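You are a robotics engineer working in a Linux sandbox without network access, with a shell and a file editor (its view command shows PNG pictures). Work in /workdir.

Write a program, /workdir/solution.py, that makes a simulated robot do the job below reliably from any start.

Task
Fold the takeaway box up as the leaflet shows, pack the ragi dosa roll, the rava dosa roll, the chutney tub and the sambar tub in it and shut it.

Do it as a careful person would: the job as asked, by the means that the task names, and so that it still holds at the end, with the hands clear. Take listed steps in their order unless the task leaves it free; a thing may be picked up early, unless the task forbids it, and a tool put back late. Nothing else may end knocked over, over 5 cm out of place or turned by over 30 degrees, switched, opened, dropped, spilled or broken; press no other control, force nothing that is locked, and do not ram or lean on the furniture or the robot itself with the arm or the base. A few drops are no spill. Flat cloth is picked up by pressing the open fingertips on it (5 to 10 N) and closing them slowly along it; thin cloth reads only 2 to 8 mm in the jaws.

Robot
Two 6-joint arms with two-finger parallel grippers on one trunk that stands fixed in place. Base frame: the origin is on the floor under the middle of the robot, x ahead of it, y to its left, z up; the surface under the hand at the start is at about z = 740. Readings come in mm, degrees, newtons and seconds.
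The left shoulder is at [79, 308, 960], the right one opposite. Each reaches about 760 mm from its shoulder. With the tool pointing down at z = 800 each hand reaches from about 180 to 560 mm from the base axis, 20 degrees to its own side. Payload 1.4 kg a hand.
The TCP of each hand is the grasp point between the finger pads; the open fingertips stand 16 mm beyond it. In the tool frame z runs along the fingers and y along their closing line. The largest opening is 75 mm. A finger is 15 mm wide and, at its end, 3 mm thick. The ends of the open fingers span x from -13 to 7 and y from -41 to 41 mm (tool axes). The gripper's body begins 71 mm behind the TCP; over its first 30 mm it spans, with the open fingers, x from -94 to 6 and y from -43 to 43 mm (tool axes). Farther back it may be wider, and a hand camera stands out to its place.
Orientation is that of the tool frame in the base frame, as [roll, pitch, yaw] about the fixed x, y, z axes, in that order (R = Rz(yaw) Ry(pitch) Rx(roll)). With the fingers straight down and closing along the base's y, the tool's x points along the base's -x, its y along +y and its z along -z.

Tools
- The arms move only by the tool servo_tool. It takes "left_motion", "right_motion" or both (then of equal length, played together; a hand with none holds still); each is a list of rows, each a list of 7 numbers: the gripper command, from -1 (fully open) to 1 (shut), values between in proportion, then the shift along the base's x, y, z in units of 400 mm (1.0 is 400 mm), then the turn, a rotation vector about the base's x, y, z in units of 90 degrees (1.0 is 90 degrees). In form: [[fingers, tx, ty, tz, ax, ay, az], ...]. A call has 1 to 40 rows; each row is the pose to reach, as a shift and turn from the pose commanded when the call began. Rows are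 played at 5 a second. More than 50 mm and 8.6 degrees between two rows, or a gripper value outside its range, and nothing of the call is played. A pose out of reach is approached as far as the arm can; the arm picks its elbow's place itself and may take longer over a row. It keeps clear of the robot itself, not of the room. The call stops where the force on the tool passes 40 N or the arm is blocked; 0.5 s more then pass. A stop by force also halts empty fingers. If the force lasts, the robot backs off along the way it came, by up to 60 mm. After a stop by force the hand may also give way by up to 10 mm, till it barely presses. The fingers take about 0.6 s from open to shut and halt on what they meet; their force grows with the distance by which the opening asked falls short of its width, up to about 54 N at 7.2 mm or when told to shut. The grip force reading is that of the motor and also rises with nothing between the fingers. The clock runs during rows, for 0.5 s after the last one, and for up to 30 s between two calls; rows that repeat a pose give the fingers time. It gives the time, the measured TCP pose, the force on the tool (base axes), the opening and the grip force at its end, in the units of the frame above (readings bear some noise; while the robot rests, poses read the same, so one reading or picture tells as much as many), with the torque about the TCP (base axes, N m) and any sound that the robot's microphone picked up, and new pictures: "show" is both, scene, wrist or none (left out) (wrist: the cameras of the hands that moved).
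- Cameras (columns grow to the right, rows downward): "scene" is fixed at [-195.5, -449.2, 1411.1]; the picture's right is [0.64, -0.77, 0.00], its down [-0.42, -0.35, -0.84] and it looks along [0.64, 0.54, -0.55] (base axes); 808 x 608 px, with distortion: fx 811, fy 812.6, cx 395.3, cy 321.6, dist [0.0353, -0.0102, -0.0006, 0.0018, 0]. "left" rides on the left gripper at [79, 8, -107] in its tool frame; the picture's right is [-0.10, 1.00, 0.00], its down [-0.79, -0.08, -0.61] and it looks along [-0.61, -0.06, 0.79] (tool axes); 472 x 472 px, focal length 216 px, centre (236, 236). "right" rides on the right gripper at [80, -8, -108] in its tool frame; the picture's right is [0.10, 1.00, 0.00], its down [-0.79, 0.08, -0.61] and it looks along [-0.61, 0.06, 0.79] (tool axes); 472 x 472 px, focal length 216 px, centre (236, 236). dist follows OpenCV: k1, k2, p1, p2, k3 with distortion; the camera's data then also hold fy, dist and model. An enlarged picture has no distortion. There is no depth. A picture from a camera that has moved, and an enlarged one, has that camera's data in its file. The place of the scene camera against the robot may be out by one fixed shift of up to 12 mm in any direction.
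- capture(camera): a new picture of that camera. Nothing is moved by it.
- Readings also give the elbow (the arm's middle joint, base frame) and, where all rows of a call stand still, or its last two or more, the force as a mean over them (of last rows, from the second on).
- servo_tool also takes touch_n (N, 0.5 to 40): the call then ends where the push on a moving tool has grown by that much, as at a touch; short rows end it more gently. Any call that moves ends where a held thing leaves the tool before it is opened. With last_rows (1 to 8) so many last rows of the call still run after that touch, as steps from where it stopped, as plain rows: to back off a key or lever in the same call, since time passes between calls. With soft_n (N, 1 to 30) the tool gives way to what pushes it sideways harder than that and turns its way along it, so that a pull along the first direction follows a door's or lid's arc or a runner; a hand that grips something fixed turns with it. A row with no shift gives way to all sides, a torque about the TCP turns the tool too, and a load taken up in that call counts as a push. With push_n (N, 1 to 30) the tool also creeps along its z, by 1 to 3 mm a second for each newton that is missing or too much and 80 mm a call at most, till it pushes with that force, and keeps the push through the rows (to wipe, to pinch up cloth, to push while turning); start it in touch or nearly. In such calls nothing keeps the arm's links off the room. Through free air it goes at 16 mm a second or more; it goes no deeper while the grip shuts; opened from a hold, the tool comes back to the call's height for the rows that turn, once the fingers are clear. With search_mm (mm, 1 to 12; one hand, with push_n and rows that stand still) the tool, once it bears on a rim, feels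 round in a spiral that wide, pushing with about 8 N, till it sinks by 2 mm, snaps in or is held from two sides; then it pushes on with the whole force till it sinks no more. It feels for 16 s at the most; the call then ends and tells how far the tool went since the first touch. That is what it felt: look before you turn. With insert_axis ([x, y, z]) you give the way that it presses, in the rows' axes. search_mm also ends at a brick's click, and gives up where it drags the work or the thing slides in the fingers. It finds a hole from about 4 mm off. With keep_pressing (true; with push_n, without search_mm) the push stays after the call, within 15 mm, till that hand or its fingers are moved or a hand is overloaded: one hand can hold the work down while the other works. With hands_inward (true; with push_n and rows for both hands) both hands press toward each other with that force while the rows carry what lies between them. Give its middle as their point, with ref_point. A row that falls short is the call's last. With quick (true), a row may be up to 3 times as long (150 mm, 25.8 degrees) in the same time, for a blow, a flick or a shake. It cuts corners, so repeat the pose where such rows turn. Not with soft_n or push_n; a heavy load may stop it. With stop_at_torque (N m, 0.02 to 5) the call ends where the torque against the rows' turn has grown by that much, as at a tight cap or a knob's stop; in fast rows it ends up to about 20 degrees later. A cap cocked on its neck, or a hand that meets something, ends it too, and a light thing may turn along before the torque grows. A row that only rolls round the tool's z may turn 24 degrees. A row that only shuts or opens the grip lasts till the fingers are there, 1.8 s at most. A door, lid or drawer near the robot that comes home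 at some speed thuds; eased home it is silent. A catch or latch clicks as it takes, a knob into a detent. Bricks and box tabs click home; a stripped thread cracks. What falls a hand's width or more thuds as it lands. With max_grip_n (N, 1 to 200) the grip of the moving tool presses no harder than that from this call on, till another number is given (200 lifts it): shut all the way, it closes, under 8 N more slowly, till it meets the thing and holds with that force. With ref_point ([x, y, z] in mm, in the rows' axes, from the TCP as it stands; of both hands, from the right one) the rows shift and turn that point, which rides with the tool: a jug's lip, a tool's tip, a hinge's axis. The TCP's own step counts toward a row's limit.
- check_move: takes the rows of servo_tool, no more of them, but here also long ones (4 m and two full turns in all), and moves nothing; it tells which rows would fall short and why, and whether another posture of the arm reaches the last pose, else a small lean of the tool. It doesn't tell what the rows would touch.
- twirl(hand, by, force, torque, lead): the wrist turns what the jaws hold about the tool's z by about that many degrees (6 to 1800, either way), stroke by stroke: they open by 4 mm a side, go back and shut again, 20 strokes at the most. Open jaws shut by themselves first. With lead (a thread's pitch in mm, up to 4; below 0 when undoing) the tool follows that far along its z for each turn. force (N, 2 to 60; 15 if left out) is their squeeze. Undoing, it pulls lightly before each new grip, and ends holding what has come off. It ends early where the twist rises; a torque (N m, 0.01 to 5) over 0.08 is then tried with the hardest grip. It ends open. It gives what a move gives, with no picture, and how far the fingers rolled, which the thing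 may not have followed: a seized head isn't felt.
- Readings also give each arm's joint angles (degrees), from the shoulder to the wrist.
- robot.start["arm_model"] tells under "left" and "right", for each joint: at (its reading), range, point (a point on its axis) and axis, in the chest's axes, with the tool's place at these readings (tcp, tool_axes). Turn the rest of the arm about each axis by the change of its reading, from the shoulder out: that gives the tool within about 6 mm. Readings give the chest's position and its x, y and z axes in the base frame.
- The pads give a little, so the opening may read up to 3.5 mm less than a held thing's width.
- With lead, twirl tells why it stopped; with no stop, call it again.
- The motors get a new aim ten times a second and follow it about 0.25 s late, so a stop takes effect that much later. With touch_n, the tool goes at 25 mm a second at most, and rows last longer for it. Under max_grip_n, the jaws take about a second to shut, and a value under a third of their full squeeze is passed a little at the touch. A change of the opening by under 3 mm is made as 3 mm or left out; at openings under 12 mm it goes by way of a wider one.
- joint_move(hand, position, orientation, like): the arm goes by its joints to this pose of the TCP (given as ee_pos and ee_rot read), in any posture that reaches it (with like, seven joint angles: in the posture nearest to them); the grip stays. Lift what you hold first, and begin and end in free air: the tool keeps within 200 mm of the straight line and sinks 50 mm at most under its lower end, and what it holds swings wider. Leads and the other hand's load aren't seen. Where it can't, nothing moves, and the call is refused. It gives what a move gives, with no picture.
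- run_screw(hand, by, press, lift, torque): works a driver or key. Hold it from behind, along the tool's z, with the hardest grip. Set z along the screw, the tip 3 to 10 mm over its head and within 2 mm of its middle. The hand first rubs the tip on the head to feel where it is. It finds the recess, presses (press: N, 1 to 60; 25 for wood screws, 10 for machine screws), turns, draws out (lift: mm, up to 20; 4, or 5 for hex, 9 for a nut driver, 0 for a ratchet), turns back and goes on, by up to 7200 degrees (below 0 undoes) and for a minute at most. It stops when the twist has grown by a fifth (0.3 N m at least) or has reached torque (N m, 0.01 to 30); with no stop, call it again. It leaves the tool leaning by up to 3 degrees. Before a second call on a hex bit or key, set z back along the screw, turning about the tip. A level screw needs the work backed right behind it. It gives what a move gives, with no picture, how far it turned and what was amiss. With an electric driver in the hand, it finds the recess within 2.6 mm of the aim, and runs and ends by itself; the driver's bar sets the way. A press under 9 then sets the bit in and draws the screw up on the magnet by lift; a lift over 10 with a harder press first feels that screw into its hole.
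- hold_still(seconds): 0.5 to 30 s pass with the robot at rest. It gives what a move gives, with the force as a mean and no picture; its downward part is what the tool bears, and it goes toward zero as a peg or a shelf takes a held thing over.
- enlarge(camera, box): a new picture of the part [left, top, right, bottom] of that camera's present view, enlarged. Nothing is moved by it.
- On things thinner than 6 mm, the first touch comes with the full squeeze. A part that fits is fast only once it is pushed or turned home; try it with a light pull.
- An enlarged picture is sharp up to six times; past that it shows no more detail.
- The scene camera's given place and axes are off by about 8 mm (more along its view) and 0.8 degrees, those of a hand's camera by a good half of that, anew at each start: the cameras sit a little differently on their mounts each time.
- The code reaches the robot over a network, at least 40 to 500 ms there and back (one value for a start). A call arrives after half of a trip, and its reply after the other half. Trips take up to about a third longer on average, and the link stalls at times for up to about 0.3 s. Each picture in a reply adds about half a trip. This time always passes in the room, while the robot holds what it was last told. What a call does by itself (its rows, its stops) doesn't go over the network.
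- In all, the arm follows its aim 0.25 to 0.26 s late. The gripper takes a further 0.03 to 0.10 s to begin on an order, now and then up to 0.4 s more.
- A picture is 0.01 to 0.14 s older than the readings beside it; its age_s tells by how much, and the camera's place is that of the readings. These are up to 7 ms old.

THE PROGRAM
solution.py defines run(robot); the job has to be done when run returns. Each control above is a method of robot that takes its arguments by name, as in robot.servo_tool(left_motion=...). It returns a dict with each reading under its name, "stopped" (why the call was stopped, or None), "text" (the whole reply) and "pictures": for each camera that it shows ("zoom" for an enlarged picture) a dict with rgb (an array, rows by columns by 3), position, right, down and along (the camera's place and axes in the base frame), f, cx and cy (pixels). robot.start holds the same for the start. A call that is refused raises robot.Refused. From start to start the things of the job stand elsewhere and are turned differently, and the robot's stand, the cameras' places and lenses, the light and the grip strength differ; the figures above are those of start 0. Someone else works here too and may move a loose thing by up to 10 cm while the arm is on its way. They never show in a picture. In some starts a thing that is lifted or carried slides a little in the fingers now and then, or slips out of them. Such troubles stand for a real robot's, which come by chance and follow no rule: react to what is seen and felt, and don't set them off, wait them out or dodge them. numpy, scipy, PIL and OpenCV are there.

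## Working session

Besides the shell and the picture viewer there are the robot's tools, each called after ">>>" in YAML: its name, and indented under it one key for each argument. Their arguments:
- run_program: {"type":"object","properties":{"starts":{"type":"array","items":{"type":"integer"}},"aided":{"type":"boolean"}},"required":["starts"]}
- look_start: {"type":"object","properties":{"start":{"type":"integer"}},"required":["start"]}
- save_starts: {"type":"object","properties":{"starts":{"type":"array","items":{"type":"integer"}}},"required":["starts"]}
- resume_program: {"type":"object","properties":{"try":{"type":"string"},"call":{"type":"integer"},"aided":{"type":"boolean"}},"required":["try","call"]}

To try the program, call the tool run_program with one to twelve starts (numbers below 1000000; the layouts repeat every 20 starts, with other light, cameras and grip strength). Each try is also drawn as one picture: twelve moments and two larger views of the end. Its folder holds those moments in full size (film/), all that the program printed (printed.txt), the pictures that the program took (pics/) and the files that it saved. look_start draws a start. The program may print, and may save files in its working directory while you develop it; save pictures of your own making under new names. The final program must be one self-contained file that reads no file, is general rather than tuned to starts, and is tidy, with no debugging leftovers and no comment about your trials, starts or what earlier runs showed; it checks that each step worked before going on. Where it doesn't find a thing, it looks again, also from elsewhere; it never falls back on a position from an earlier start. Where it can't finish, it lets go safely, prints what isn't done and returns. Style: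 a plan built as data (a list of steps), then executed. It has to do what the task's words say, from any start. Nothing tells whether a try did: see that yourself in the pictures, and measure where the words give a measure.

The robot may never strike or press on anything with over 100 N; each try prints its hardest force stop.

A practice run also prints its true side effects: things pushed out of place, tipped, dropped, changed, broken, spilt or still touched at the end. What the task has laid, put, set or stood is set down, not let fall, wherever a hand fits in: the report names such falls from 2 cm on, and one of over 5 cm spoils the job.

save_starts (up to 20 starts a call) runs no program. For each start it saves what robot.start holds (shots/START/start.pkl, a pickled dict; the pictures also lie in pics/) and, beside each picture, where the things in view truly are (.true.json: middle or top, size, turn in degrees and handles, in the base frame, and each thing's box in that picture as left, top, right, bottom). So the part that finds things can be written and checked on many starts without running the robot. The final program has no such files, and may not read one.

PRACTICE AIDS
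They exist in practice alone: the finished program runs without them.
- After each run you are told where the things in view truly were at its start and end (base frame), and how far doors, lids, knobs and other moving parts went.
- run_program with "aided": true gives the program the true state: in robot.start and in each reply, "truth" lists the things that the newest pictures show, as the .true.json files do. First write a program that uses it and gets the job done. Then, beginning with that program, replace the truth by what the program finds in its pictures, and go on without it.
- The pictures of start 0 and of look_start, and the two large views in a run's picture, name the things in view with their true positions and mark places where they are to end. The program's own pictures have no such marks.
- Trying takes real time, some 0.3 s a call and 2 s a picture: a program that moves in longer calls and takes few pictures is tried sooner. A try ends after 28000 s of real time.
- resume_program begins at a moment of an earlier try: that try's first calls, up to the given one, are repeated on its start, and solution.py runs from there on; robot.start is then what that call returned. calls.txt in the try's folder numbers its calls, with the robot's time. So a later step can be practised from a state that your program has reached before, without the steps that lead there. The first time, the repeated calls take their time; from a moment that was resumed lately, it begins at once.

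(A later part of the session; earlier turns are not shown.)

```bash
cd /workdir; cat tmp/sh.py; cat tmp/endviews.py; ls tmp | head -100; ls runs/110_start219/pics | grep png | tail -80 | tr '\n' ' '
```

```text
"""load the shots of a run: views(run, a, b)"""
import sys,pickle,os,time
os.chdir('/workdir')
src=open('/workdir/solution.py').read(); G={}; exec(src,G); globals().update({k:v for k,v in G.items() if not k.startswith('__')})
def load(run):
    import glob
    f=glob.glob(f'runs/{run}*/shots.pkl' if '_' not in run else f'runs/{run}/shots.pkl')[0]; S=pickle.load(open(f,'rb'))
    files=sorted(glob.glob(f[:-9]+'pics/*_left.png')+glob.glob(f[:-9]+'pics/*_right.png'),key=lambda p:int(os.path.basename(p).split('_')[0]))[-len(S):]
    class Lazy(dict):
        def __missing__(d,k): return cv2.imread(d['file'])[...,::-1]
    for s,p in zip(S,files):
        if 'rgb' not in s['args'][0]: s['args']=(Lazy(s['args'][0],file=p),*s['args'][1:])
    return S
def view(S,s):
    last=next(x for x in S if x['lens'] and len(x['lens'])==2 and x['n']>=s['n']) if any(x['lens'] and x['n']>=s['n'] for x in S) else S[-1]
    z=s['zeros'] if np.any(s['zeros']['left']) else next(x for x in S if np.any(x['zeros']['left']))['zeros']
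    for h in HANDS: ZEROS[h][:]=z[h]
    return View(*s['args'],*last['lens'][s['args'][1]])
def views(S,a,b):
    return [view(S,s) for s in S if a<=s['n']<=b]
def draw(s,v,box=None,scale=1.5):
    im=np.ascontiguousarray(s['args'][0]['rgb'][...,::-1]); im=cv2.resize(im,None,fx=scale,fy=scale)
    if box is not None:
        _,_,px,_,ol=v.edges(*box.frames())
        for p,o in zip(px,ol): cv2.circle(im,(p*scale).astype(int).tolist(),1,(0,255,0) if o else (255,128,0),-1)
    cv2.putText(im,str(s['n'])+s['args'][1][0],(4,16),0,0.55,(255,255,255),2)
    return im
def sheet(ims,cols,name='tmp/m.png'):
    while len(ims)%cols: ims.append(ims[0]*0)
    cv2.imwrite(name,np.vstack([np.hstack(ims[i:i+cols]) for i in range(0,len(ims),cols)]))
def tbox(s):
    k=s['known']; b=k['takeaway box']
    return Box(*b['centre'][:2],b['yaw'],740,{n:k[n]['now'] for n in NAMES if n in k and 'now' in k[n]})
if __name__=='__main__':
    S=load(sys.argv[1]); a,b=int(sys.argv[2]),int(sys.argv[3]); ims=[]
    sel=[s for s in S if a<=s['n']<=b]
    for i,s in enumerate(sel):
        v=view(S,s); fit=next((x['fit'] for x in S if x['n']>=s['n'] and 'fit' in x),None)
        box=fit and Box(*fit[0],740,fit[1])
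        if box: refine(box,[v],(5,4,3),{},drift=0.1)
        ims.append(draw(s,v,box,float(sys.argv[4]) if len(sys.argv)>4 else 1))
    sheet(ims,min(len(ims),4 if len(ims)>4 else 2 if len(ims)==4 else 3))
import glob,sys,json,numpy as np,cv2,os
def load(p):
    im=cv2.imread(p); return im
def crop(p,centre):
    j=json.load(open(p[:-4]+'.json')); im=load(p)
    d=np.array(centre)-j['position']; z=d@j['along']
    if z<50: return None,0
    u=j['cx']+j['f']*(d@j['right'])/z; v=j['cy']+j['f']*(d@j['down'])/z
    r=j['f']*175/z
    M=np.array([[150/r,0,150-u*150/r],[0,150/r,150-v*150/r]])
    return cv2.warpAffine(im,M,(300,300),flags=cv2.INTER_CUBIC),z
def colours(im):
    l=np.log(cv2.GaussianBlur(im.astype(np.float32),(0,0),1.5)+4); red=l[...,2]-l[...,1]; y=l[...,1]-l[...,0]
    return (red<-0.2).sum(), ((red>0.4)&(y>0.75)).sum()
rows=[]
for s in range(200,212):
    P=sorted(glob.glob(f'runs/109_start{s}/pics/*.png'),key=lambda p:int(os.path.basename(p).split('_')[0]))
    C=[crop(p,(365,5,765)) for p in P[-60:]]
    # the latest picture from afar in which the green bands and the orange lid show inside the box
    cand=[i for i,(im,z) in enumerate(C) if im is not None and z>250 and colours(im[70:230,70:230])[0]>1200 and colours(im[70:230,70:230])[1]>500]
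    ims=[C[cand[-1]][0] if cand else np.zeros((300,300,3),np.uint8),C[-2][0],C[-1][0]]
    cv2.putText(ims[0],str(s),(5,22),0,0.8,(255,255,255),2); rows.append(np.hstack(ims))
for k in (0,1):
    r=rows[6*k:6*k+6]; cv2.imwrite(f'tmp/end{k}.png',np.hstack([np.vstack(r[:3]),np.vstack(r[3:])]))
AB.pkl
a.png
all0.png
all1.png
ang.py
backs.py
c0.txt
c1.txt
carries.py
chk.py
chk2.py
chk3.py
chk4.py
chk5.py
cmproute.py
col.py
core.py
d0.py
dry.sh
dry0.txt
dry1.txt
dry10.txt
dry11.txt
dry12.txt
dry15.txt
dry17.txt
dry18.txt
dry19.txt
dry2.txt
dry3.txt
dry4.txt
dry5.txt
dry6.txt
dry7.txt
dry8.txt
dry9.txt
e.py
e1.py
e2.py
e3.py
ed1.py
end0.png
end1.png
endviews.py
err5.pkl
f1.py
f1.txt
f2.txt
fa.py
fake.py
fake12.py
feas.py
fit.py
fitcol.py
fitcol2.py
fitcol3.py
flaps.py
fronts.py
fx.py
fz.py
gen.py
gripexp.py
grips.py
hl.py
lagf.py
lay.py
lay2.py
leaf.png
leaf.py
lg.py
lg2.py
lg3.py
lowexp.sh
m.png
m.py
mkexp.sh
mkroutes.py
monitor.txt
new.txt
ortho.png
ortho.py
p1.py
p2.py
p3.py
p4.py
packs.py
pick.py
pk2.py
prof.py
r0.txt
r1.txt
replays.py
rolls.py
rolls_074_start29.pkl
rolls_074_start31.pkl
routes.pkl
routes.py
routes2.py
routes3.py
samples.pkl
499_left.png 502_right.png 505_left.png 522_right.png 531_right.png 581_left.png 585_right.png 588_left.png 621_left.png 624_right.png 627_left.png 636_right.png 647_left.png 650_right.png 653_left.png 656_right.png 659_right.png 664_left.png 677_left.png 680_right.png 683_left.png 686_right.png 690_right.png 698_left.png 703_right.png 715_left.png 719_right.png 722_left.png 727_right.png 739_left.png 742_right.png 745_right.png 747_right.png 754_right.png 761_left.png 764_right.png 767_right.png 769_right.png 776_right.png 783_left.png 787_right.png 790_left.png 792_left.png 798_left.png 805_left.png 808_right.png 811_left.png 813_left.png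 819_left.png 827_left.png 830_right.png 833_left.png 841_right.png 844_left.png 846_left.png 860_left.png 863_right.png 867_left.png 870_right.png 884_left.png 887_right.png 891_right.png 894_right.png 897_left.png 900_right.png 903_right.png 906_right.png 910_left.png 913_right.png 916_right.png 919_left.png 922_right.png 925_right.png 928_right.png 932_left.png 935_right.png 938_right.png 941_left.png 944_right.png 947_right.png 
```

```bash
cd /workdir; cat > tmp/pp.py <<'E'
import sys,glob,os,cv2,numpy as np
run,a,b=sys.argv[1],int(sys.argv[2]),int(sys.argv[3]); cols=int(sys.argv[4]) if len(sys.argv)>4 else 4; sc=float(sys.argv[5]) if len(sys.argv)>5 else 0.85
P=sorted(glob.glob(f'runs/{run}/pics/*.png'),key=lambda p:int(os.path.basename(p).split('_')[0]))
ims=[]
for p in P:
    n=int(os.path.basename(p).split('_')[0])
    if a<=n<=b and 'scene' not in p:
        im=cv2.resize(cv2.imread(p),None,fx=sc,fy=sc,interpolation=cv2.INTER_AREA); cv2.putText(im,os.path.basename(p)[:-4],(4,16),0,0.55,(255,255,255),2); ims.append(im)
while len(ims)%cols: ims.append(ims[0]*0)
cv2.imwrite('tmp/m.png',np.vstack([np.hstack(ims[i:i+cols]) for i in range(0,len(ims),cols)]))
E
python3 tmp/pp.py 110_start219 827 906 4; sed -n 755,881p runs/110_start219/calls.txt | tr '\n' ';'
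```

```text
755 1349.2 s servo_tool;756 1353.6 s servo_tool;757 1353.6 s capture;758 1355.2 s servo_tool;759 1356.5 s servo_tool;760 1358.3 s servo_tool;761 1359.9 s servo_tool;762 1364.4 s servo_tool;763 1367.3 s servo_tool;764 1367.4 s capture;765 1370.2 s servo_tool;766 1373.9 s servo_tool;767 1374.0 s capture;768 1377.6 s servo_tool;769 1386.8 s servo_tool;770 1386.8 s capture;771 1388.3 s servo_tool;772 1390.0 s servo_tool;773 1391.5 s servo_tool;774 1392.8 s servo_tool;775 1394.0 s servo_tool;776 1397.6 s servo_tool;777 1400.5 s servo_tool;778 1400.7 s capture;779 1403.6 s servo_tool;780 1406.1 s servo_tool;781 1406.2 s capture;782 1407.9 s servo_tool;783 1407.9 s capture;784 1409.0 s servo_tool;785 1409.9 s servo_tool;786 1411.1 s servo_tool;787 1412.1 s servo_tool;788 1413.9 s servo_tool;789 1415.2 s servo_tool;790 1416.6 s servo_tool;791 1418.0 s servo_tool;792 1419.1 s servo_tool;793 1421.3 s servo_tool;794 1423.7 s servo_tool;795 1426.1 s servo_tool;796 1429.0 s servo_tool;797 1429.0 s capture;798 1432.0 s servo_tool;799 1435.7 s servo_tool;800 1435.8 s capture;801 1439.4 s servo_tool;802 1471.5 s servo_tool;803 1471.6 s capture;804 1474.5 s servo_tool;805 1477.1 s servo_tool;806 1477.2 s capture;807 1478.2 s servo_tool;808 1479.2 s servo_tool;809 1480.2 s servo_tool;810 1481.1 s servo_tool;811 1483.1 s servo_tool;812 1484.7 s servo_tool;813 1486.0 s servo_tool;814 1487.4 s servo_tool;815 1488.6 s servo_tool;816 1490.8 s servo_tool;817 1493.1 s servo_tool;818 1495.9 s servo_tool;819 1499.6 s servo_tool;820 1499.7 s capture;821 1503.3 s servo_tool;822 1507.2 s servo_tool;823 1507.3 s capture;824 1511.1 s servo_tool;825 1516.7 s servo_tool;826 1516.8 s capture;827 1519.6 s servo_tool;828 1531.7 s servo_tool;829 1531.7 s capture;830 1534.2 s servo_tool;831 1567.7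 s servo_tool;832 1567.8 s capture;833 1571.6 s servo_tool;834 1574.7 s servo_tool;835 1574.7 s capture;836 1577.8 s servo_tool;837 1580.8 s servo_tool;838 1580.8 s capture;839 1583.8 s servo_tool;840 1586.8 s servo_tool;841 1586.8 s capture;842 1589.2 s servo_tool;843 1622.8 s servo_tool;844 1622.9 s capture;845 1626.7 s servo_tool;846 1629.8 s servo_tool;847 1629.9 s capture;848 1632.9 s servo_tool;849 1635.9 s servo_tool;850 1636.0 s capture;851 1639.0 s servo_tool;852 1672.6 s servo_tool;853 1672.6 s capture;854 1676.5 s servo_tool;855 1679.6 s servo_tool;856 1679.6 s capture;857 1682.7 s servo_tool;858 1685.7 s servo_tool;859 1685.7 s capture;860 1688.8 s servo_tool;861 1691.7 s servo_tool;862 1691.8 s capture;863 1694.2 s servo_tool;864 1727.8 s servo_tool;865 1727.8 s capture;866 1731.7 s servo_tool;867 1734.8 s servo_tool;868 1734.9 s capture;869 1737.9 s servo_tool;870 1740.9 s servo_tool;871 1741.0 s capture;872 1744.0 s servo_tool;873 1777.6 s servo_tool;874 1777.6 s capture;875 1781.5 s servo_tool;876 1784.6 s servo_tool;877 1784.6 s capture;878 1787.7 s servo_tool;879 1790.7 s servo_tool;880 1790.7 s capture;881 1793.8 s servo_tool;
```

View /workdir/tmp/m.png

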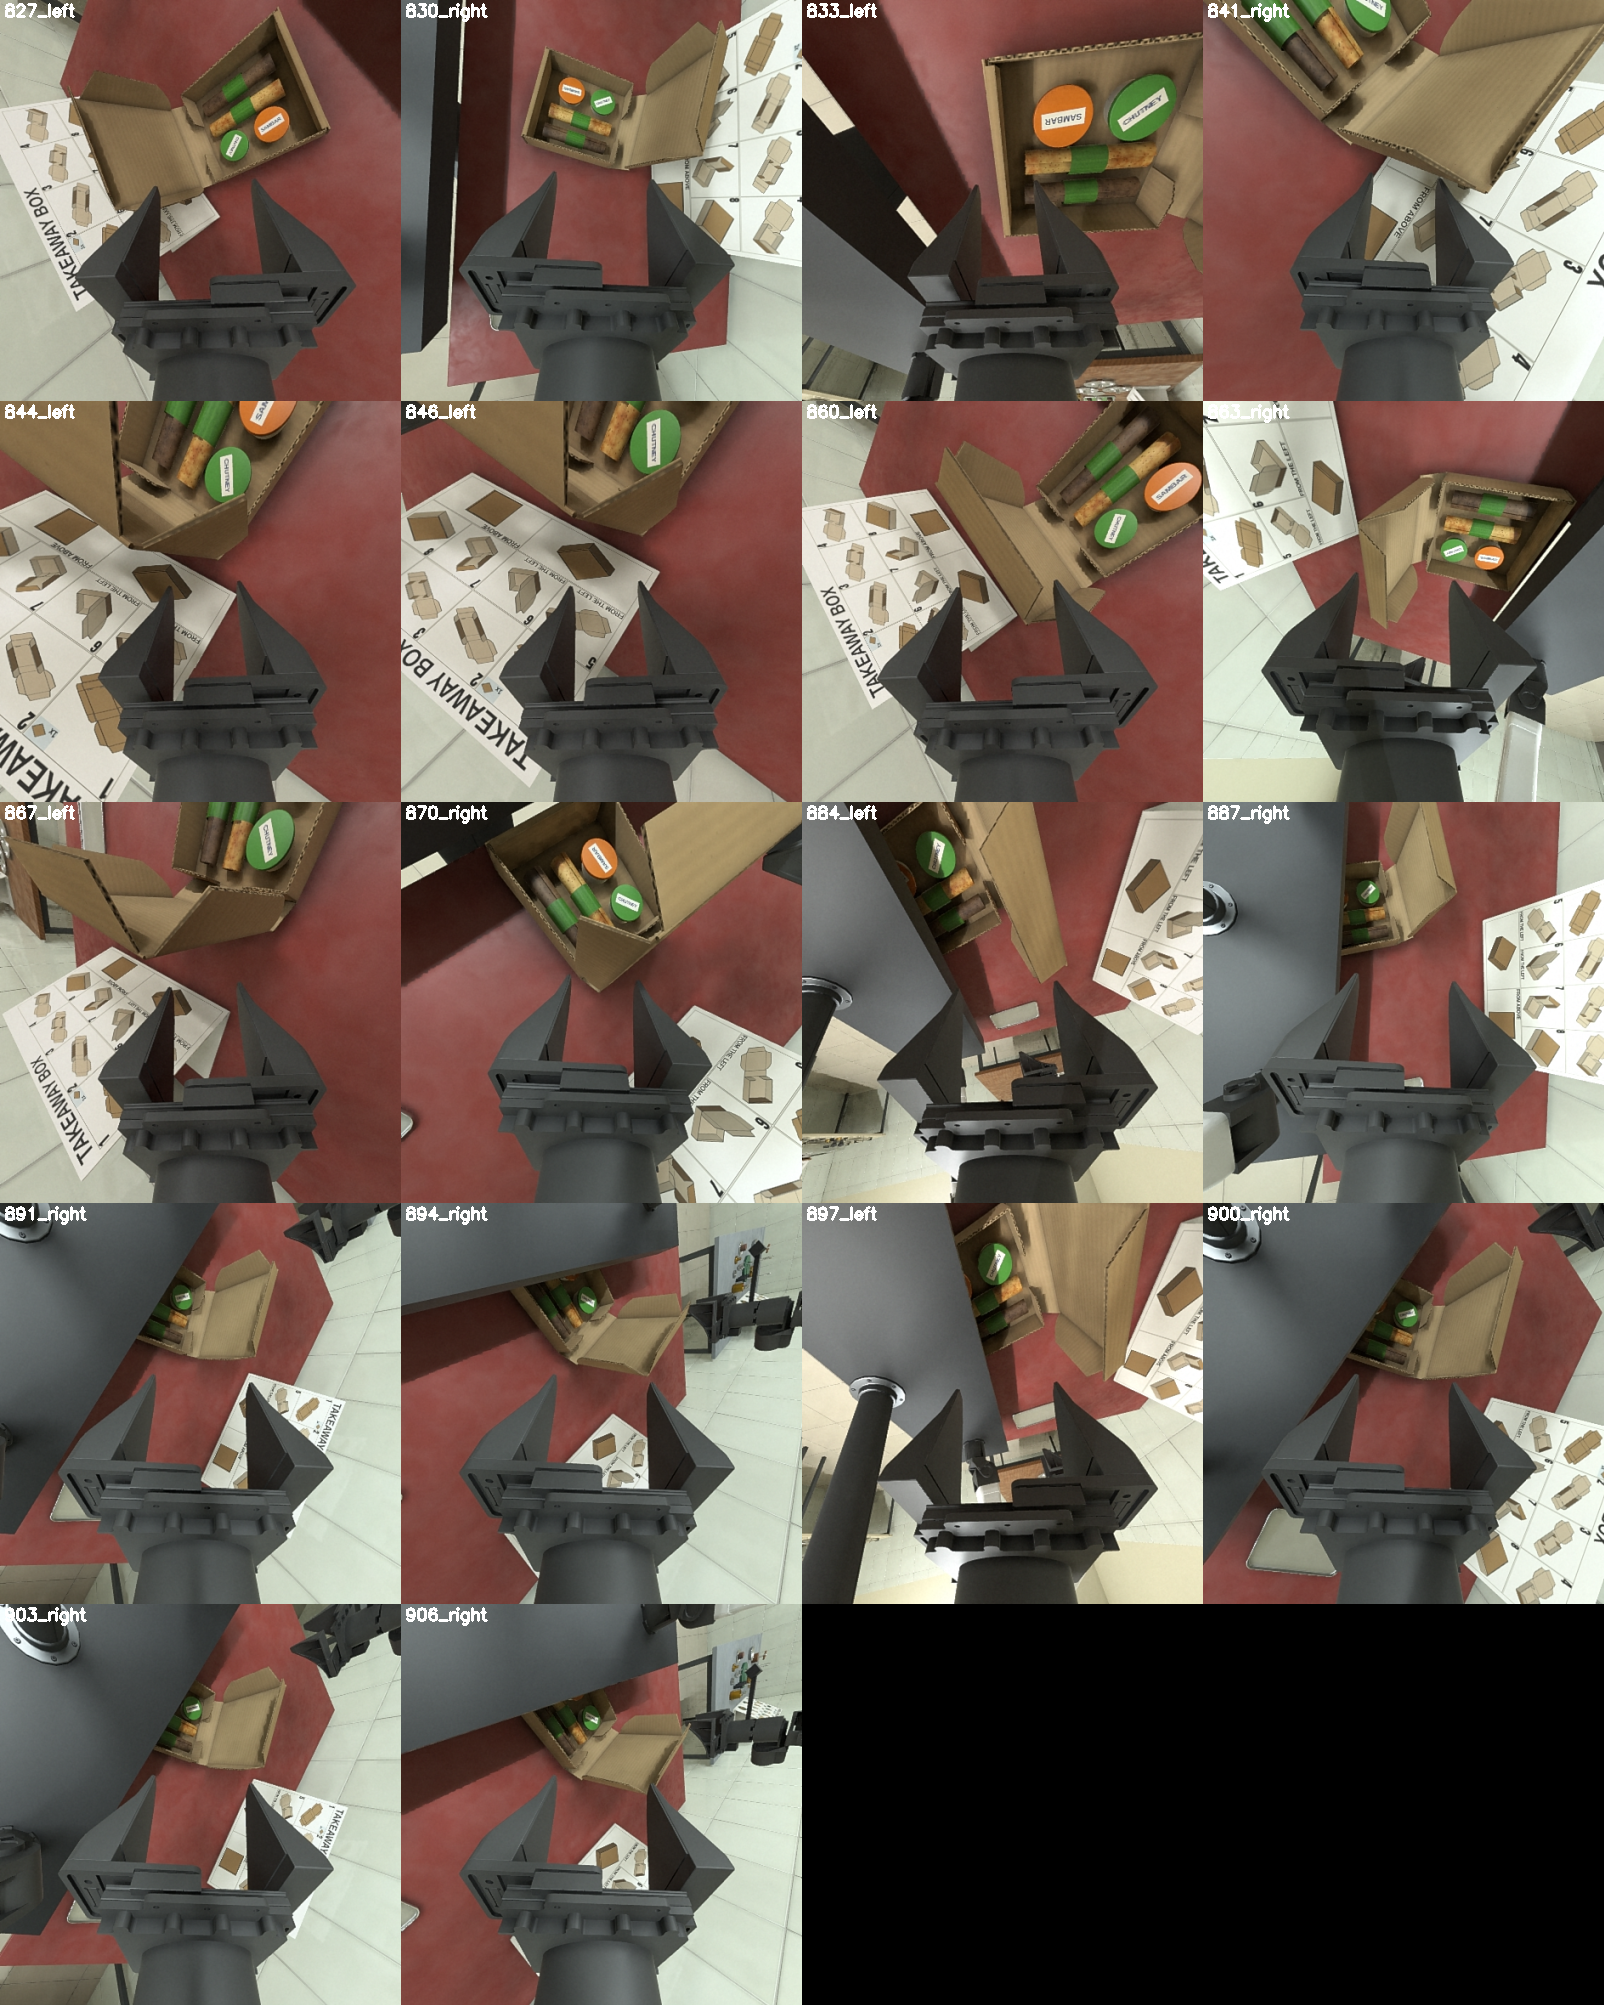

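```bash
cd /workdir; ls runs/110_start219/film; python3 - <<'E'
import cv2,numpy as np
r='runs/110_start219/pics/'
ims=[]
for n in ['827_left','830_right','833_left','841_right','844_left','846_left']:
    im=cv2.resize(cv2.imread(r+n+'.png'),None,fx=1.35,fy=1.35,interpolation=cv2.INTER_CUBIC); cv2.putText(im,n,(4,16),0,0.55,(255,255,255),2); ims.append(im[:480])
cv2.imwrite('tmp/m.png',np.vstack([np.hstack(ims[:3]),np.hstack(ims[3:])]))
E
```

```text
00_0s.png
01_52s.png
02_101s.png
03_161s.png
04_255s.png
05_393s.png
06_603s.png
07_754s.png
08_931s.png
09_1162s.png
10_1439s.png
11_1794s.png
```

View /workdir/tmp/m.png

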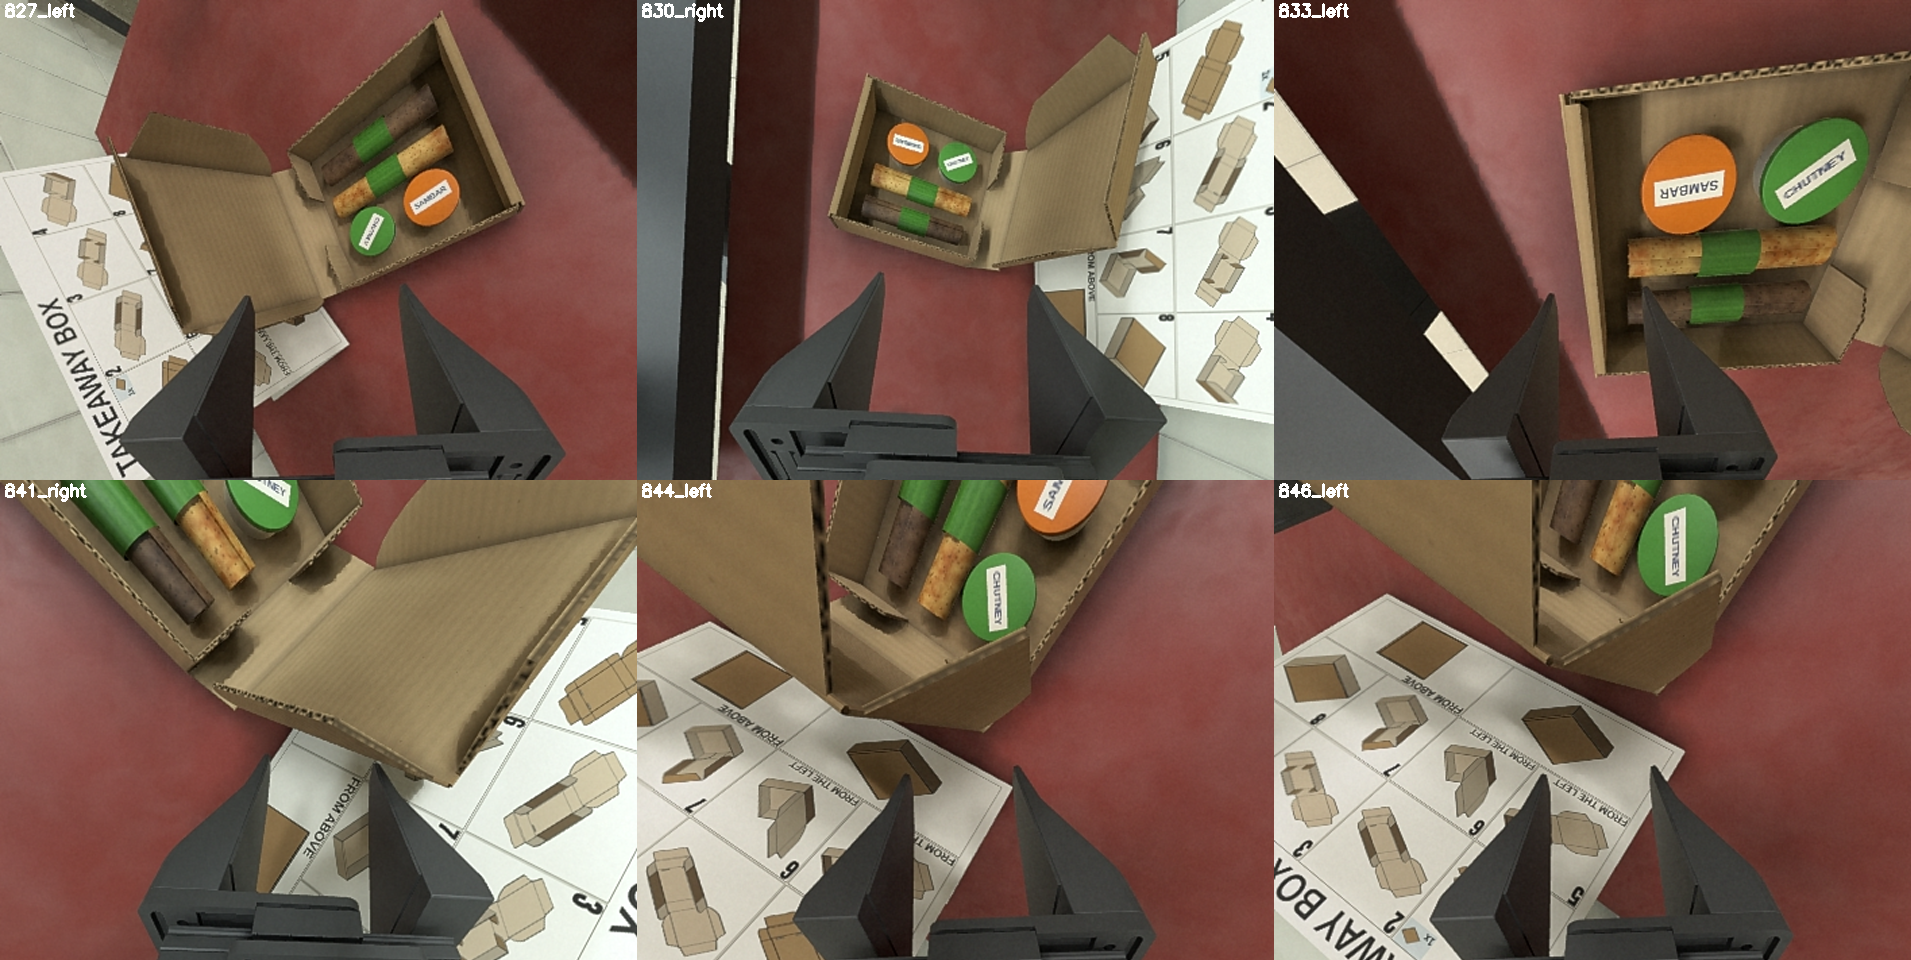

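```bash
cd /workdir; ls -d runs/*start*[13579][69] runs/*start1[69] 2>/dev/null | tail -30; for r in $(ls -d runs/10[0-8]_start*[13579]9); do echo == $r; grep -E "^(lower|down|shut|in |arrange lid)" $r/detail.txt | cut -c1-260 | tail -22; done
```

```text
runs/074_start36
runs/074_start39
runs/083_start79
runs/084_start79
runs/084_start96
runs/086_start139
runs/106_start156
runs/106_start159
runs/108_start179
runs/110_start216
runs/110_start219
== runs/106_start159
== runs/108_start179
```

```bash
cd /workdir; cat s/z_dev.py; cat tmp/mkexp.sh; cat mk.sh; cat s/c_arms.py
```

```text
# development aids (not part of the final program)
import pickle
np.set_printoptions(precision=1, suppress=True, linewidth=200)
TRUTH, FRESH, SHOTS, LOG, DETAIL, CELLS = {}, set(), [], [], [], []
AB = lambda n: "".join(w[0] for w in n.split())


def absorb(reply):
    if "truth" in reply:
        FRESH.clear()
    for t in reply.get("truth", []):
        n = t["name"].replace("takeaway box ", ""); TRUTH[n] = t; FRESH.add(n)


def note(*words, quiet=False, same_line=False):
    f = lambda w: f"{w:.0f}" if isinstance(w, float) and abs(w) > 1 else {AB(k): round(v) for k, v in w.items()} if isinstance(w, dict) else w
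    line = " ".join(str(f(w)) for w in words)
    DETAIL.append(f"[{len(LOG) + len(SHOTS)} t={CELLS[-1].arms.reading['t']:.0f}] " + line)
    if not quiet:
        print(line, end=" | " if same_line else "\n")


def true_angles():
    return " ".join(f"{AB(n)}={t['now']:.0f}" for n, t in sorted(TRUTH.items()) if n in FRESH and "now" in t and abs(t["now"]) > 1.6)


def note_box(tag, cell, views, box=None):
    box, b = box or cell.box, TRUTH.get("takeaway box")
    miss = np.r_[box.origin[:2] - b["centre"][:2], wrap(box.yaw - b["yaw"])] if b else ""
    parts = [f"{AB(n)}={a:.0f}" + (f"({TRUTH[n]['now']:.0f})" if n in FRESH and abs(TRUTH[n]["now"] - a) > 3 else "")
             for n, a in box.angles.items() if n != "base" and (abs(a) > 3 or n in FRESH and abs(TRUTH[n]["now"]) > 3)]
    note(tag, box.place.round(), miss, [round(float(fits(box, v)), 2) for v in views], *([views[0].error] if tag == "confirm" else []), *parts, quiet=True)
    SHOTS[-1]["fit"] = (box.place, box.angles)


def trace(lane, finger):
    note("   lane %.0f,%.0f F%.0f,%.0f" % (*lane.where(finger), *lane.felt(finger)), true_angles(), quiet=True)


_play, _picture, _init = Arms.play, Cell.picture, Cell.__init__
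def _logged(self, rows, *a):
    reading = self.reading
    try:
        return _play(self, rows, *a)
    finally:
        absorb(self.reading)
        LOG.append((rows, {k: v for k, v in self.reading.items() if k not in ("pictures", "text")}))
def _shot(cell, hand):
    out = _picture(cell, hand)
    SHOTS.append(dict(n=len(LOG) + len(SHOTS), args=({k: v for k, v in out[0].items() if k != "rgb"}, *out[1:]), lens=dict(cell.cameras), known=dict(TRUTH), fresh=set(FRESH), zeros={h: z.copy() for h, z in ZEROS.items()},
                      box=cell.box and (cell.box.place, cell.box.angles), packed=dict(cell.packed)))
    return out
class Spy:
    def __init__(self, robot): self.robot = robot
    def __getattr__(self, name): return getattr(self.robot, name)
    def capture(self, **k):
        reply = self.robot.capture(**k); absorb(reply); return reply
def _made(cell, robot):
    _init(cell, Spy(robot)); CELLS.append(cell); absorb(robot.start)
Arms.play, Cell.picture, Cell.__init__ = _logged, _shot, _made


def state(cell):
    return dict(box=cell.box and (cell.box.place, cell.box.angles), things={n: (*t.foot[:2], t.yaw, t.foot[2]) for n, t in cell.things.items()}, packed=dict(cell.packed),
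                fixtures=cell.fixtures, table_edge=cell.table_edge, mirrored=cell.mirrored, cameras=dict(cell.cameras), zeros={h: z.copy() for h, z in ZEROS.items()})
def restore(cell, s):
    cell.box = Box(*s["box"][0], TABLE, s["box"][1]); cell.things = {n: Thing(n, *t) for n, t in s["things"].items()}
    cell.packed, cell.fixtures, cell.table_edge, cell.cameras = dict(s["packed"]), s["fixtures"], s["table_edge"], s["cameras"]
    cell.mirrored = s["mirrored"]
    for h in HANDS: ZEROS[h][:] = s["zeros"][h]
STATES = []
def note_state(cell, tag):
    STATES.append((len(LOG) + len(SHOTS), tag, state(cell)))


_run = run
def run(robot):
    try:
        _run(robot)
    finally:
        pickle.dump(LOG, open("log.pkl", "wb")); pickle.dump(SHOTS, open("shots.pkl", "wb")); pickle.dump(STATES, open("states.pkl", "wb"))
        open("detail.txt", "w").write("\n".join(DETAIL) + "\n")
#!/bin/sh
# mkexp.sh RUN CALL FIRST_STEP [N_STEPS] : exp.py that goes on from a saved state
cat > /workdir/exp.py <<E


def run(robot):
    cell = Cell(robot)
    restore(cell, [s for n, _, s in pickle.load(open("/workdir/runs/$1/states.pkl", "rb")) if n == $2][0])
    try:
        index = $3
        while index < min(len(PLAN), $3 + ${4:-99}):
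            index = carry_out(cell, index)
    except Trouble as trouble:
        print("stopped", trouble)
        cell.retreat()
E
/workdir/mk.sh
#!/bin/sh
# mk.sh: development build; mk.sh final: the program without its development aids
cd /workdir
if [ "$1" = final ]; then
  cat s/a_kin.py s/b_box.py s/c_arms.py s/d_eyes.py s/e_cell.py s/f_ops.py s/g_plan.py | grep -vE '^\s*(note|note_box|note_state|trace)\(' > solution.py
else
  cat s/a_kin.py s/b_box.py s/c_arms.py s/d_eyes.py s/e_cell.py s/f_ops.py s/g_plan.py exp.py s/z_dev.py > solution.py
fi
python3 -m py_compile solution.py

# ------------------------------------------------------------------ motion

ROW_MM, ROW_DEGREES, ROWS_A_CALL = 44.0, 7.5, 22
PARKED = {hand: (np.array([290.0, 400 * s, 900]), aim(-UP, heading(180))) for hand, s in zip(HANDS, (1, -1))}


class Trouble(Exception):
    """A step did not go as planned."""


def angle_between(R0, R1):
    return np.degrees(np.arccos(np.clip((np.sum(R0 * R1, axis=(-1, -2)) - 1) / 2, -1, 1)))


def find_route(hand, start, goal, room):
    """Postures from one to another with room to spare, found by bending the straight way bit by bit; or None."""
    needed = np.minimum(room(np.array([start, goal])).min(axis=0) - 2, 15)
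    random, shares = np.random.default_rng(0), np.linspace(0, 1, 81)
    best = straight = start + np.outer(shares, goal - start)
    least = np.maximum(needed - room(best), 0).sum()
    for attempt in range(1200):
        if not least:
            return best
        first, last = np.sort(random.uniform(0.1, 0.9, 2))
        size = random.uniform(0.15, 1 + attempt / 400)
        route = straight + (best - straight) * random.choice((1, 1, 1, 0.8, 0.5, 0))
        middle = route[round(40 * (first + last))]
        tip, R = forward(hand, middle)[:2]
        detour = inverse(hand, tip + size * random.normal((0, 0, 15), (70, 70, 30)),
                         turn(random.normal(0, (1, 1, 3)), 25 * size) @ R)[0] - middle
        route += np.outer(np.interp(shares, (0, first, last, 1), (0, 1, 1, 0)), detour.clip(-0.7, 0.7))
        lack = np.maximum(needed - room(route), 0).sum()
        if lack < least:
            best, least = route, lack
    return None


class Arms:
    """Moves the hands and tells where they are and what they feel."""

    def __init__(self, robot):
        self.robot, self.reading = robot, robot.start
        self.command = {hand: self.joints(hand) for hand in HANDS}
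        self.bias = {hand: np.zeros(3) for hand in HANDS}  # what a hand's camera last saw of its place's error
        self.jaws = {hand: self.width(hand) for hand in HANDS}
        self.clicks = 0

    def joints(self, hand):
        R = Rotation.from_euler("xyz", self.reading[hand + "_ee_rot"], degrees=True).as_matrix()
        return inverse(hand, self.reading[hand + "_ee_pos"] + R @ TIP, R, true=False)[0]

    def sent(self, hand):
        tip, R = forward(hand, self.command[hand])[:2]
        return tip + self.bias[hand], R

    def width(self, hand):
        return float(np.clip(self.reading[hand + "_width"], 0, OPEN))

    def grip(self, hand):
        return self.reading[hand + "_finger_force"]

    def pose(self, hand):
        q = self.joints(hand)
        tip, R = forward(hand, q - FLEX * (self.command[hand] - q))[:2]
        return tip + self.bias[hand], R

    def force(self, hand, at):
        """The force with which a hand pushes at a point, from how far its joints lag."""
        q, weight = self.joints(hand), np.array([1, 1, 1, 5, 5, 5])
        torque = (self.command[hand] - q) * STIFFNESS
        return np.linalg.lstsq(levers(hand, q, at) * weight[:, None], torque * weight, rcond=None)[0]

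    def balls(self, hand):
        return body(hand, *self.sent(hand), self.jaws[hand])[0]

    def move(self, paths, step=ROW_MM, rest=0, carrying=False, **options):
        """Play each hand's list of (tip, axes, opening) together; what is left out stays as it is."""
        rows = {hand: [] for hand in paths}
        last = {hand: (*self.sent(hand), self.jaws[hand]) for hand in paths}
        for i in range(max(map(len, paths.values()))):
            goals = {hand: tuple(old if new is None else new for old, new in
                                 itertools.zip_longest(last[hand], path[min(i, len(path) - 1)]))
                     for hand, path in paths.items()}
            count = int(max(max(norm(goals[hand][0] - last[hand][0]) / step,
                                angle_between(goals[hand][1], last[hand][1]) / ROW_DEGREES) for hand in paths)) + 1
            for hand, (tip, R, width) in goals.items():
                tip0, R0, _ = last[hand]
                swing = Rotation.from_matrix(R @ R0.T).as_rotvec()
                rows[hand] += [(tip0 + (tip - tip0) * k, Rotation.from_rotvec(swing * k).as_matrix() @ R0, width)
                               for k in np.arange(1, count + 1) / count]
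            last = goals
        rows = {hand: way + way[-1:] * rest for hand, way in rows.items()}
        for first in range(0, len(next(iter(rows.values()))), ROWS_A_CALL):
            self.play({hand: way[first:first + ROWS_A_CALL] for hand, way in rows.items()}, step, carrying, options)

    def play(self, rows, step, carrying, options):
        motions, postures = {}, {}
        for hand, way in rows.items():
            tips, R, widths = map(np.array, zip(*way))
            q = np.vstack([self.command[hand], inverse(hand, tips - self.bias[hand], R)[0]])
            tips, R = forward(hand, q, true=False)[:2]
            shifts, turns = tips - tips[0] - (R - R[0]) @ TIP, Rotation.from_matrix(R @ R[0].T).as_rotvec()
            motions[hand + "_motion"] = np.c_[1 - 2 * widths / OPEN, shifts[1:] / 400, turns[1:] / (np.pi / 2)].tolist()
            postures[hand] = q
        try:
            self.reading = self.robot.servo_tool(**motions, **options)
        except self.robot.Refused as refusal:
            raise Trouble(f"a move was refused: {refusal}")
        self.clicks += str(self.reading.get("heard")).count("click")
        stopped = self.reading["stopped"]
        short = re.findall(r"(left|right) hand out of reach\D*(\d+)", self.reading["text"])
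        for hand, row in short:
            BARRED[hand].append(postures[hand][int(row)])
        for hand, way in rows.items():
            self.command[hand], self.jaws[hand] = postures[hand][-1], way[-1][2]
        for hand in HANDS if stopped else dict(short):  # a stop lets both arms go slack, moving or not
            self.command[hand] = self.joints(hand)
        if stopped and "left the tool" in stopped and not carrying:
            row = int(re.search(r"row (\d+)", stopped).group(1))
            self.move({hand: way[min(row, len(way)) - 1:] for hand, way in rows.items()}, step, 0, carrying, **options)
        elif stopped or short:
            raise Trouble(stopped or f"the {short[0][0]} hand fell short")

    def go(self, hand, *path, **options):
        self.move({hand: path}, **options)

    def travel(self, hand, tip, R, width, tree, level, load=None):
        """Go through free air, round whatever is in the way; load: points on a held thing, in the tool's axes."""
        carrying = load is not None
        if not carrying:
            self.command[hand] = self.joints(hand)
        self.bias[hand] = np.zeros(3)
        wide = max(width, self.width(hand))
        other = self.balls(OTHER[hand])

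        def room(q):
            tips, axes = forward(hand, q)[:2]
            balls, margin = body(hand, tips, axes, wide)
            free = np.minimum(clearance(balls, tree), (balls[..., 2] - RADII).min(axis=-1) - level)
            if carrying:
                held = tips[:, None] + load @ np.swapaxes(axes, 1, 2)
                free = np.minimum(free, np.minimum(tree.query(held)[0] - 4, held[..., 2] - level).min(axis=-1))
            return np.stack([margin * 4, arm_gap(balls, other) * 2, free], axis=-1)

        route = find_route(hand, self.command[hand], inverse(hand, tip, R)[0], room)
        if route is None:
            raise Trouble(f"the {hand} hand has no free way")
        tips, axes = forward(hand, np.linspace(route[:-1], route[1:], 4, axis=1).reshape(-1, 6))[:2]
        rows = np.cumsum(np.maximum(norm(np.diff(tips, axis=0)) / ROW_MM,
                                    angle_between(axes[1:], axes[:-1]) / ROW_DEGREES)) * 1.15
        picks = np.searchsorted(rows, np.arange(1, rows[-1]))
        self.go(hand, *((tips[i], axes[i], width) for i in picks), (tip, R, width), carrying=carrying)
```

```bash
cd /workdir; for r in runs/106_start159 runs/108_start179; do echo == $r; grep -E "\] (lower|down|shut|arrange lid |survey)" $r/detail.txt | cut -c1-250 | tail -24; done
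```

```text
== runs/106_start159
[557 t=993] survey [344.  -1. 260.] [-10.    6.5   1.4] [0.81, 0.88] fw=92 wt=94(88) iw=95 bw=42 l=36 rs=93 rlw=75 rfe=85(90) rbe=86(89) ls=90 llw=79 lfe=87 lbe=83
[557 t=993] arrange lid flap [344.   -1.5 260.4] 17 None
[580 t=1044] survey [344.  -0. 260.] [-9.3  4.7  1. ] [0.82, 0.89] fw=92 wt=94(88) iw=95 bw=44 l=37 lf=63 rs=93 rlw=75 rfe=85(90) rbe=86(89) ls=89 llw=78 lfe=87 lbe=83
[611 t=1100] survey [344.   1. 260.] [-8.5  5.8  1.2] [0.79, 0.89, 0.9, 0.89] fw=92 wt=93(88) iw=95 bw=43 l=38 lf=64 rs=92 rlw=75 rfe=87 rbe=85(89) ls=90 llw=80 lfe=87 lbe=83
[636 t=1145] survey [342.  -2. 260.] [-10.8   5.4   1.3] [0.79, 0.89] fw=92 wt=94(88) iw=95 bw=43 l=38 lf=65 rs=92 rlw=75 rfe=85(90) rbe=85(89) ls=90 llw=78 lfe=87 lbe=82(86)
[660 t=1192] survey [343.  -0. 261.] [-9.6  6.6  1.6] [0.81, 0.88, 0.85, 0.88] fw=92 wt=93(88) iw=94 bw=43 l=39 lf=64 rs=93(90) rlw=76 rfe=87 rbe=85(89) ls=90 llw=80 lfe=87 lbe=83(86)
[681 t=1233] survey [342.  -1. 260.] [-11.    5.7   1.3] [0.8, 0.89] fw=93 wt=94(88) iw=95 bw=43 l=38 lf=65 rs=92 rlw=76 rfe=86(90) rbe=85(89) ls=90 llw=79 lfe=87 lbe=82(86)
[702 t=1275] survey [342.  -2. 260.] [-10.9   5.4   1.4] [0.78, 0.88] fw=93 wt=94(88) iw=95 bw=43 l=38 lf=67 rs=93(90) rlw=77 rfe=86(90) rbe=84(89) ls=91 llw=79 lfe=87 lbe=82(86)
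[723 t=1314] survey [342.  -3. 260.] [-12.4   5.1   1.6] [0.77, 0.88] fw=93(90) wt=94(88) iw=95 bw=43 l=36 lf=68 rs=93(90) rlw=77 rfe=86(90) rbe=85(89) ls=91 llw=79 lfe=87 lbe=82
[723 t=1314] arrange lid [341.6  -2.9 259.6] 20 None
[723 t=1314] lower 16 right [  0 -10   0] ('left', 63, 0.35, [[0.49, 0.66, 0.57], [-0.76, -0.0, 0.65], [0.43, -0.75, 0.5]]) ('right', 52, 0, [[-0.18, 0.91, 0.36], [-0.73, 0.13, -0.67], [-0.66, -0.38, 0.64]])
[734 t=1331] down bw=60 lbe=87 llw=120 ls=89 l=45 lf=62 rbe=89 rlw=102 rs=90 wt=88 [355.0, -9.0, 742.0] [353.4  -7.9 261. ] [-9.   0.8] [-3.4  0.4]
[735 t=1333] down bw=71 lbe=88 llw=118 ls=89 l=47 lf=62 rbe=89 rlw=103 rs=90 wt=88 [355.0, -9.0, 741.0] [353.4  -7.9 261. ] [-9.9 -0.6] [-4.6  0.4]
[736 t=1334] down bw=78 lbe=89 llw=118 ls=89 l=51 lf=62 rbe=89 rlw=102 rs=90 wt=88 [354.0, -9.0, 741.0] [350.   -7.3 261. ] [-9.8  0.1] [-4.9  0.6]
[737 t=1336] down lbe=89 lfe=90 llw=118 ls=89 l=56 lf=62 rbe=89 rlw=101 rs=90 wt=88 [354.0, -9.0, 741.0] [346.5  -6.8 261. ] [-9.7  0.4] [-4.9  0.4]
[738 t=1337] down iw=91 lfe=90 llw=118 ls=89 l=59 lf=62 rfe=90 rlw=102 rs=90 wt=88 [354.0, -9.0, 741.0] [343.   -6.2 261. ] [-9.8  1.6] [-6.3  1.3]
[739 t=1338] down iw=91 lfe=90 llw=117 ls=89 l=63 lf=62 rfe=90 rlw=101 rs=90 wt=88 [354.0, -9.0, 741.0] [339.6  -5.7 261. ] [-10.2   1.9] [-6.   1.7]
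[748 t=1357] survey [342.  -2. 258.] [-12.2   7.1   1.3] [0.84, 0.9] fw=93 wt=94(88) iw=95 bw=87 l=69(65) lf=60 rs=92 rlw=88 rfe=86(90) rbe=85 ls=91 llw=102(87) lfe=87 lbe=82
[748 t=1357] arrange lid [341.8  -1.9 258.3] 18 None
[748 t=1357] shut 14 right [ 30.  332.8   0. ] 52 [[0.88, -0.43, 0.19], [0.3, 0.83, 0.46], [-0.35, -0.35, 0.87]] [-0.0, -0.47, -0.88]
[772 t=1408] survey [345.  -3. 259.] [-9.3  6.3  1.7] [0.88, 0.9, 0.87, 0.9] fw=92 wt=93(88) iw=94 bw=88 l=58 lf=60 rs=93(90) rlw=80(88) rfe=87 rbe=85 ls=92 llw=91(87) lfe=87 lbe=82
[772 t=1408] arrange lid [344.7  -2.7 258.7] 20 None
[772 t=1408] shut 16 right [ 30.  332.8   0. ] 52 [[0.88, -0.43, 0.19], [0.3, 0.83, 0.46], [-0.35, -0.35, 0.87]] [-0.0, -0.47, -0.88]
[800 t=1465] survey [347.  -5. 259.] [-6.8  4.2  1.8] [0.9, 0.94] fw=89 wt=93(88) iw=94 bw=91 l=88 lf=85(89) rs=94(90) rlw=83(88) rfe=87 rbe=84 ls=93(89) llw=84(88) lfe=87 lbe=82
== runs/108_start179
[439 t=788] survey [374.  -7. 258.] [-6.6  3.2  1.6] [0.85, 0.88] fw=88 wt=89 iw=91 bw=40 l=28 lf=-5 rs=94(90) rlw=79 rfe=90 rbe=90 ls=92 lfe=90 lbe=87
[471 t=864] survey [346.  -5. 280.] [-3.3  5.6  1.5] [0.86, 0.86] fw=88 wt=89 iw=90 bw=41 l=29 lf=-7 rs=92(89) rlw=80 rfe=90 rbe=90 ls=90 llw=78 lfe=90 lbe=87
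[471 t=864] arrange lid flap [345.7  -5.4 279.5] 21 None
[495 t=918] survey [348. -10. 278.] [-4.3  6.8  2.3] [0.83, 0.89] fw=88 wt=89 iw=91 bw=41 l=32 lf=69 rs=92 rlw=78 rfe=91 rbe=90 ls=91 llw=79 lfe=90 lbe=87
[517 t=957] survey [347. -11. 278.] [-5.3  5.6  2.2] [0.8, 0.84] fw=88 wt=89 iw=90 bw=41 l=31 lf=68 rs=94(89) rlw=81 rfe=91 rbe=90 ls=92 llw=79 lfe=91 lbe=87
[538 t=997] survey [347. -10. 278.] [-5.   6.8  2.2] [0.86, 0.86] fw=88 wt=89 iw=90 bw=41 l=32 lf=70 rs=93(89) rlw=80 rfe=91 rbe=90 ls=91 llw=81(78) lfe=91 lbe=87
[561 t=1041] survey [347. -10. 278.] [-5.   6.6  2.4] [0.88, 0.89] fw=89 wt=89 iw=90 bw=41 l=31 lf=71 rs=92(89) rlw=77 rfe=91 rbe=90 ls=91 llw=81(78) lfe=91 lbe=87
[582 t=1082] survey [343.  -9. 278.] [-4.8  6.5  2.2] [0.84, 0.89] fw=88 wt=89 iw=90 bw=41 l=31 lf=71 rs=92(89) rlw=77 rfe=91 rbe=90 ls=92 llw=81(78) lfe=91 lbe=87
[582 t=1082] arrange lid [343.2  -9.5 278.2] 18 None
[582 t=1082] lower 14 left [-10   0  10] ('left', 52, 0, [[0.18, 0.91, 0.36], [-0.73, -0.13, 0.67], [0.66, -0.38, 0.64]]) ('right', 63, 0.35, [[-0.49, 0.66, 0.57], [-0.76, -0.0, -0.65], [-0.43, -0.75, 0.5]])
[591 t=1098] down bw=64 lbe=88 llw=94 ls=90 l=37 lf=69 rbe=89 rlw=126 rs=89 wt=88 [345.0, -22.0, 741.0] [347.1  -6.7 277.5] [-4.6 -0.8] [-6.8  2.6]
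[592 t=1100] down bw=70 lbe=88 llw=97 ls=90 l=50 lf=68 rbe=89 rlw=126 rs=89 wt=88 [345.0, -23.0, 741.0] [347.1  -6.7 277.5] [-4.9 -0.4] [-6.   0.4]
[593 t=1102] down bw=79 lbe=89 llw=97 ls=90 l=51 lf=68 rbe=89 rlw=126 rs=89 wt=88 [345.0, -25.0, 741.0] [343.6  -7.2 277.5] [-5.2 -0.8] [-6.6  2.1]
[594 t=1103] down lbe=89 llw=99 ls=90 l=54 lf=68 rbe=89 rfe=90 rlw=126 rs=89 wt=88 [345.0, -25.0, 741.0] [340.2  -7.6 277.5] [-5.3  0.4] [-7.   2.7]
[595 t=1105] down iw=92 lbe=90 llw=100 ls=90 l=57 lf=68 rfe=90 rlw=124 rs=89 wt=88 [345.0, -25.0, 741.0] [336.7  -8.1 277.5] [-5.5  1.1] [-7.1  2.5]
[596 t=1106] down fw=90 iw=92 llw=101 ls=90 l=63 lf=68 rfe=90 rlw=123 rs=89 wt=88 [345.0, -25.0, 741.0] [333.2  -8.6 277.5] [-6.1  1. ] [-8.   2.4]
[605 t=1127] survey [342. -18. 276.] [-3.1  7.6  2.3] [0.65, 0.86] fw=88 wt=90 iw=90 bw=91 l=54 lf=65(68) rs=92(89) rlw=113(87) rfe=91 rbe=90 ls=92 llw=76(88) lfe=91 lbe=86
[611 t=1146] survey [344. -19. 276.] [-1.4  7.4  2.1] [0.77, 0.89, 0.87, 0.87] fw=87 wt=89 iw=90 bw=92 l=54 lf=65 rs=93(89) rlw=115(87) rfe=91 rbe=90 ls=90 llw=85 lfe=91 lbe=86
[611 t=1146] arrange lid [343.6 -18.6 276.1] 23 None
[611 t=1146] shut 19 left [  0.  332.8   0. ] 52 [[-0.92, -0.29, 0.26], [0.16, -0.89, -0.43], [0.35, -0.35, 0.87]] [0.0, 0.47, -0.88]
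[639 t=1219] survey [343. -21. 276.] [-1.5  6.4  2.1] [0.85, 0.9, 0.8, 0.86] fw=87 wt=90 iw=90 bw=92 l=52 lf=66 rs=94(89) rlw=86 rfe=91 rbe=90 ls=92 llw=86 lfe=91 lbe=85
[639 t=1219] arrange lid [343.5 -20.6 276.1] 23 None
[639 t=1219] shut 19 left [  0.  332.8   0. ] 52 [[-0.92, -0.29, 0.26], [0.16, -0.89, -0.43], [0.35, -0.35, 0.87]] [0.0, 0.47, -0.88]
[667 t=1279] survey [340. -20. 275.] [-4.8  5.8  2.2] [0.88, 0.82] fw=87 wt=90 iw=90 bw=92 l=88 lf=61 rs=94(89) rlw=84(88) rfe=91 rbe=89 ls=94(90) llw=85(88) lfe=91 lbe=85(90)
```

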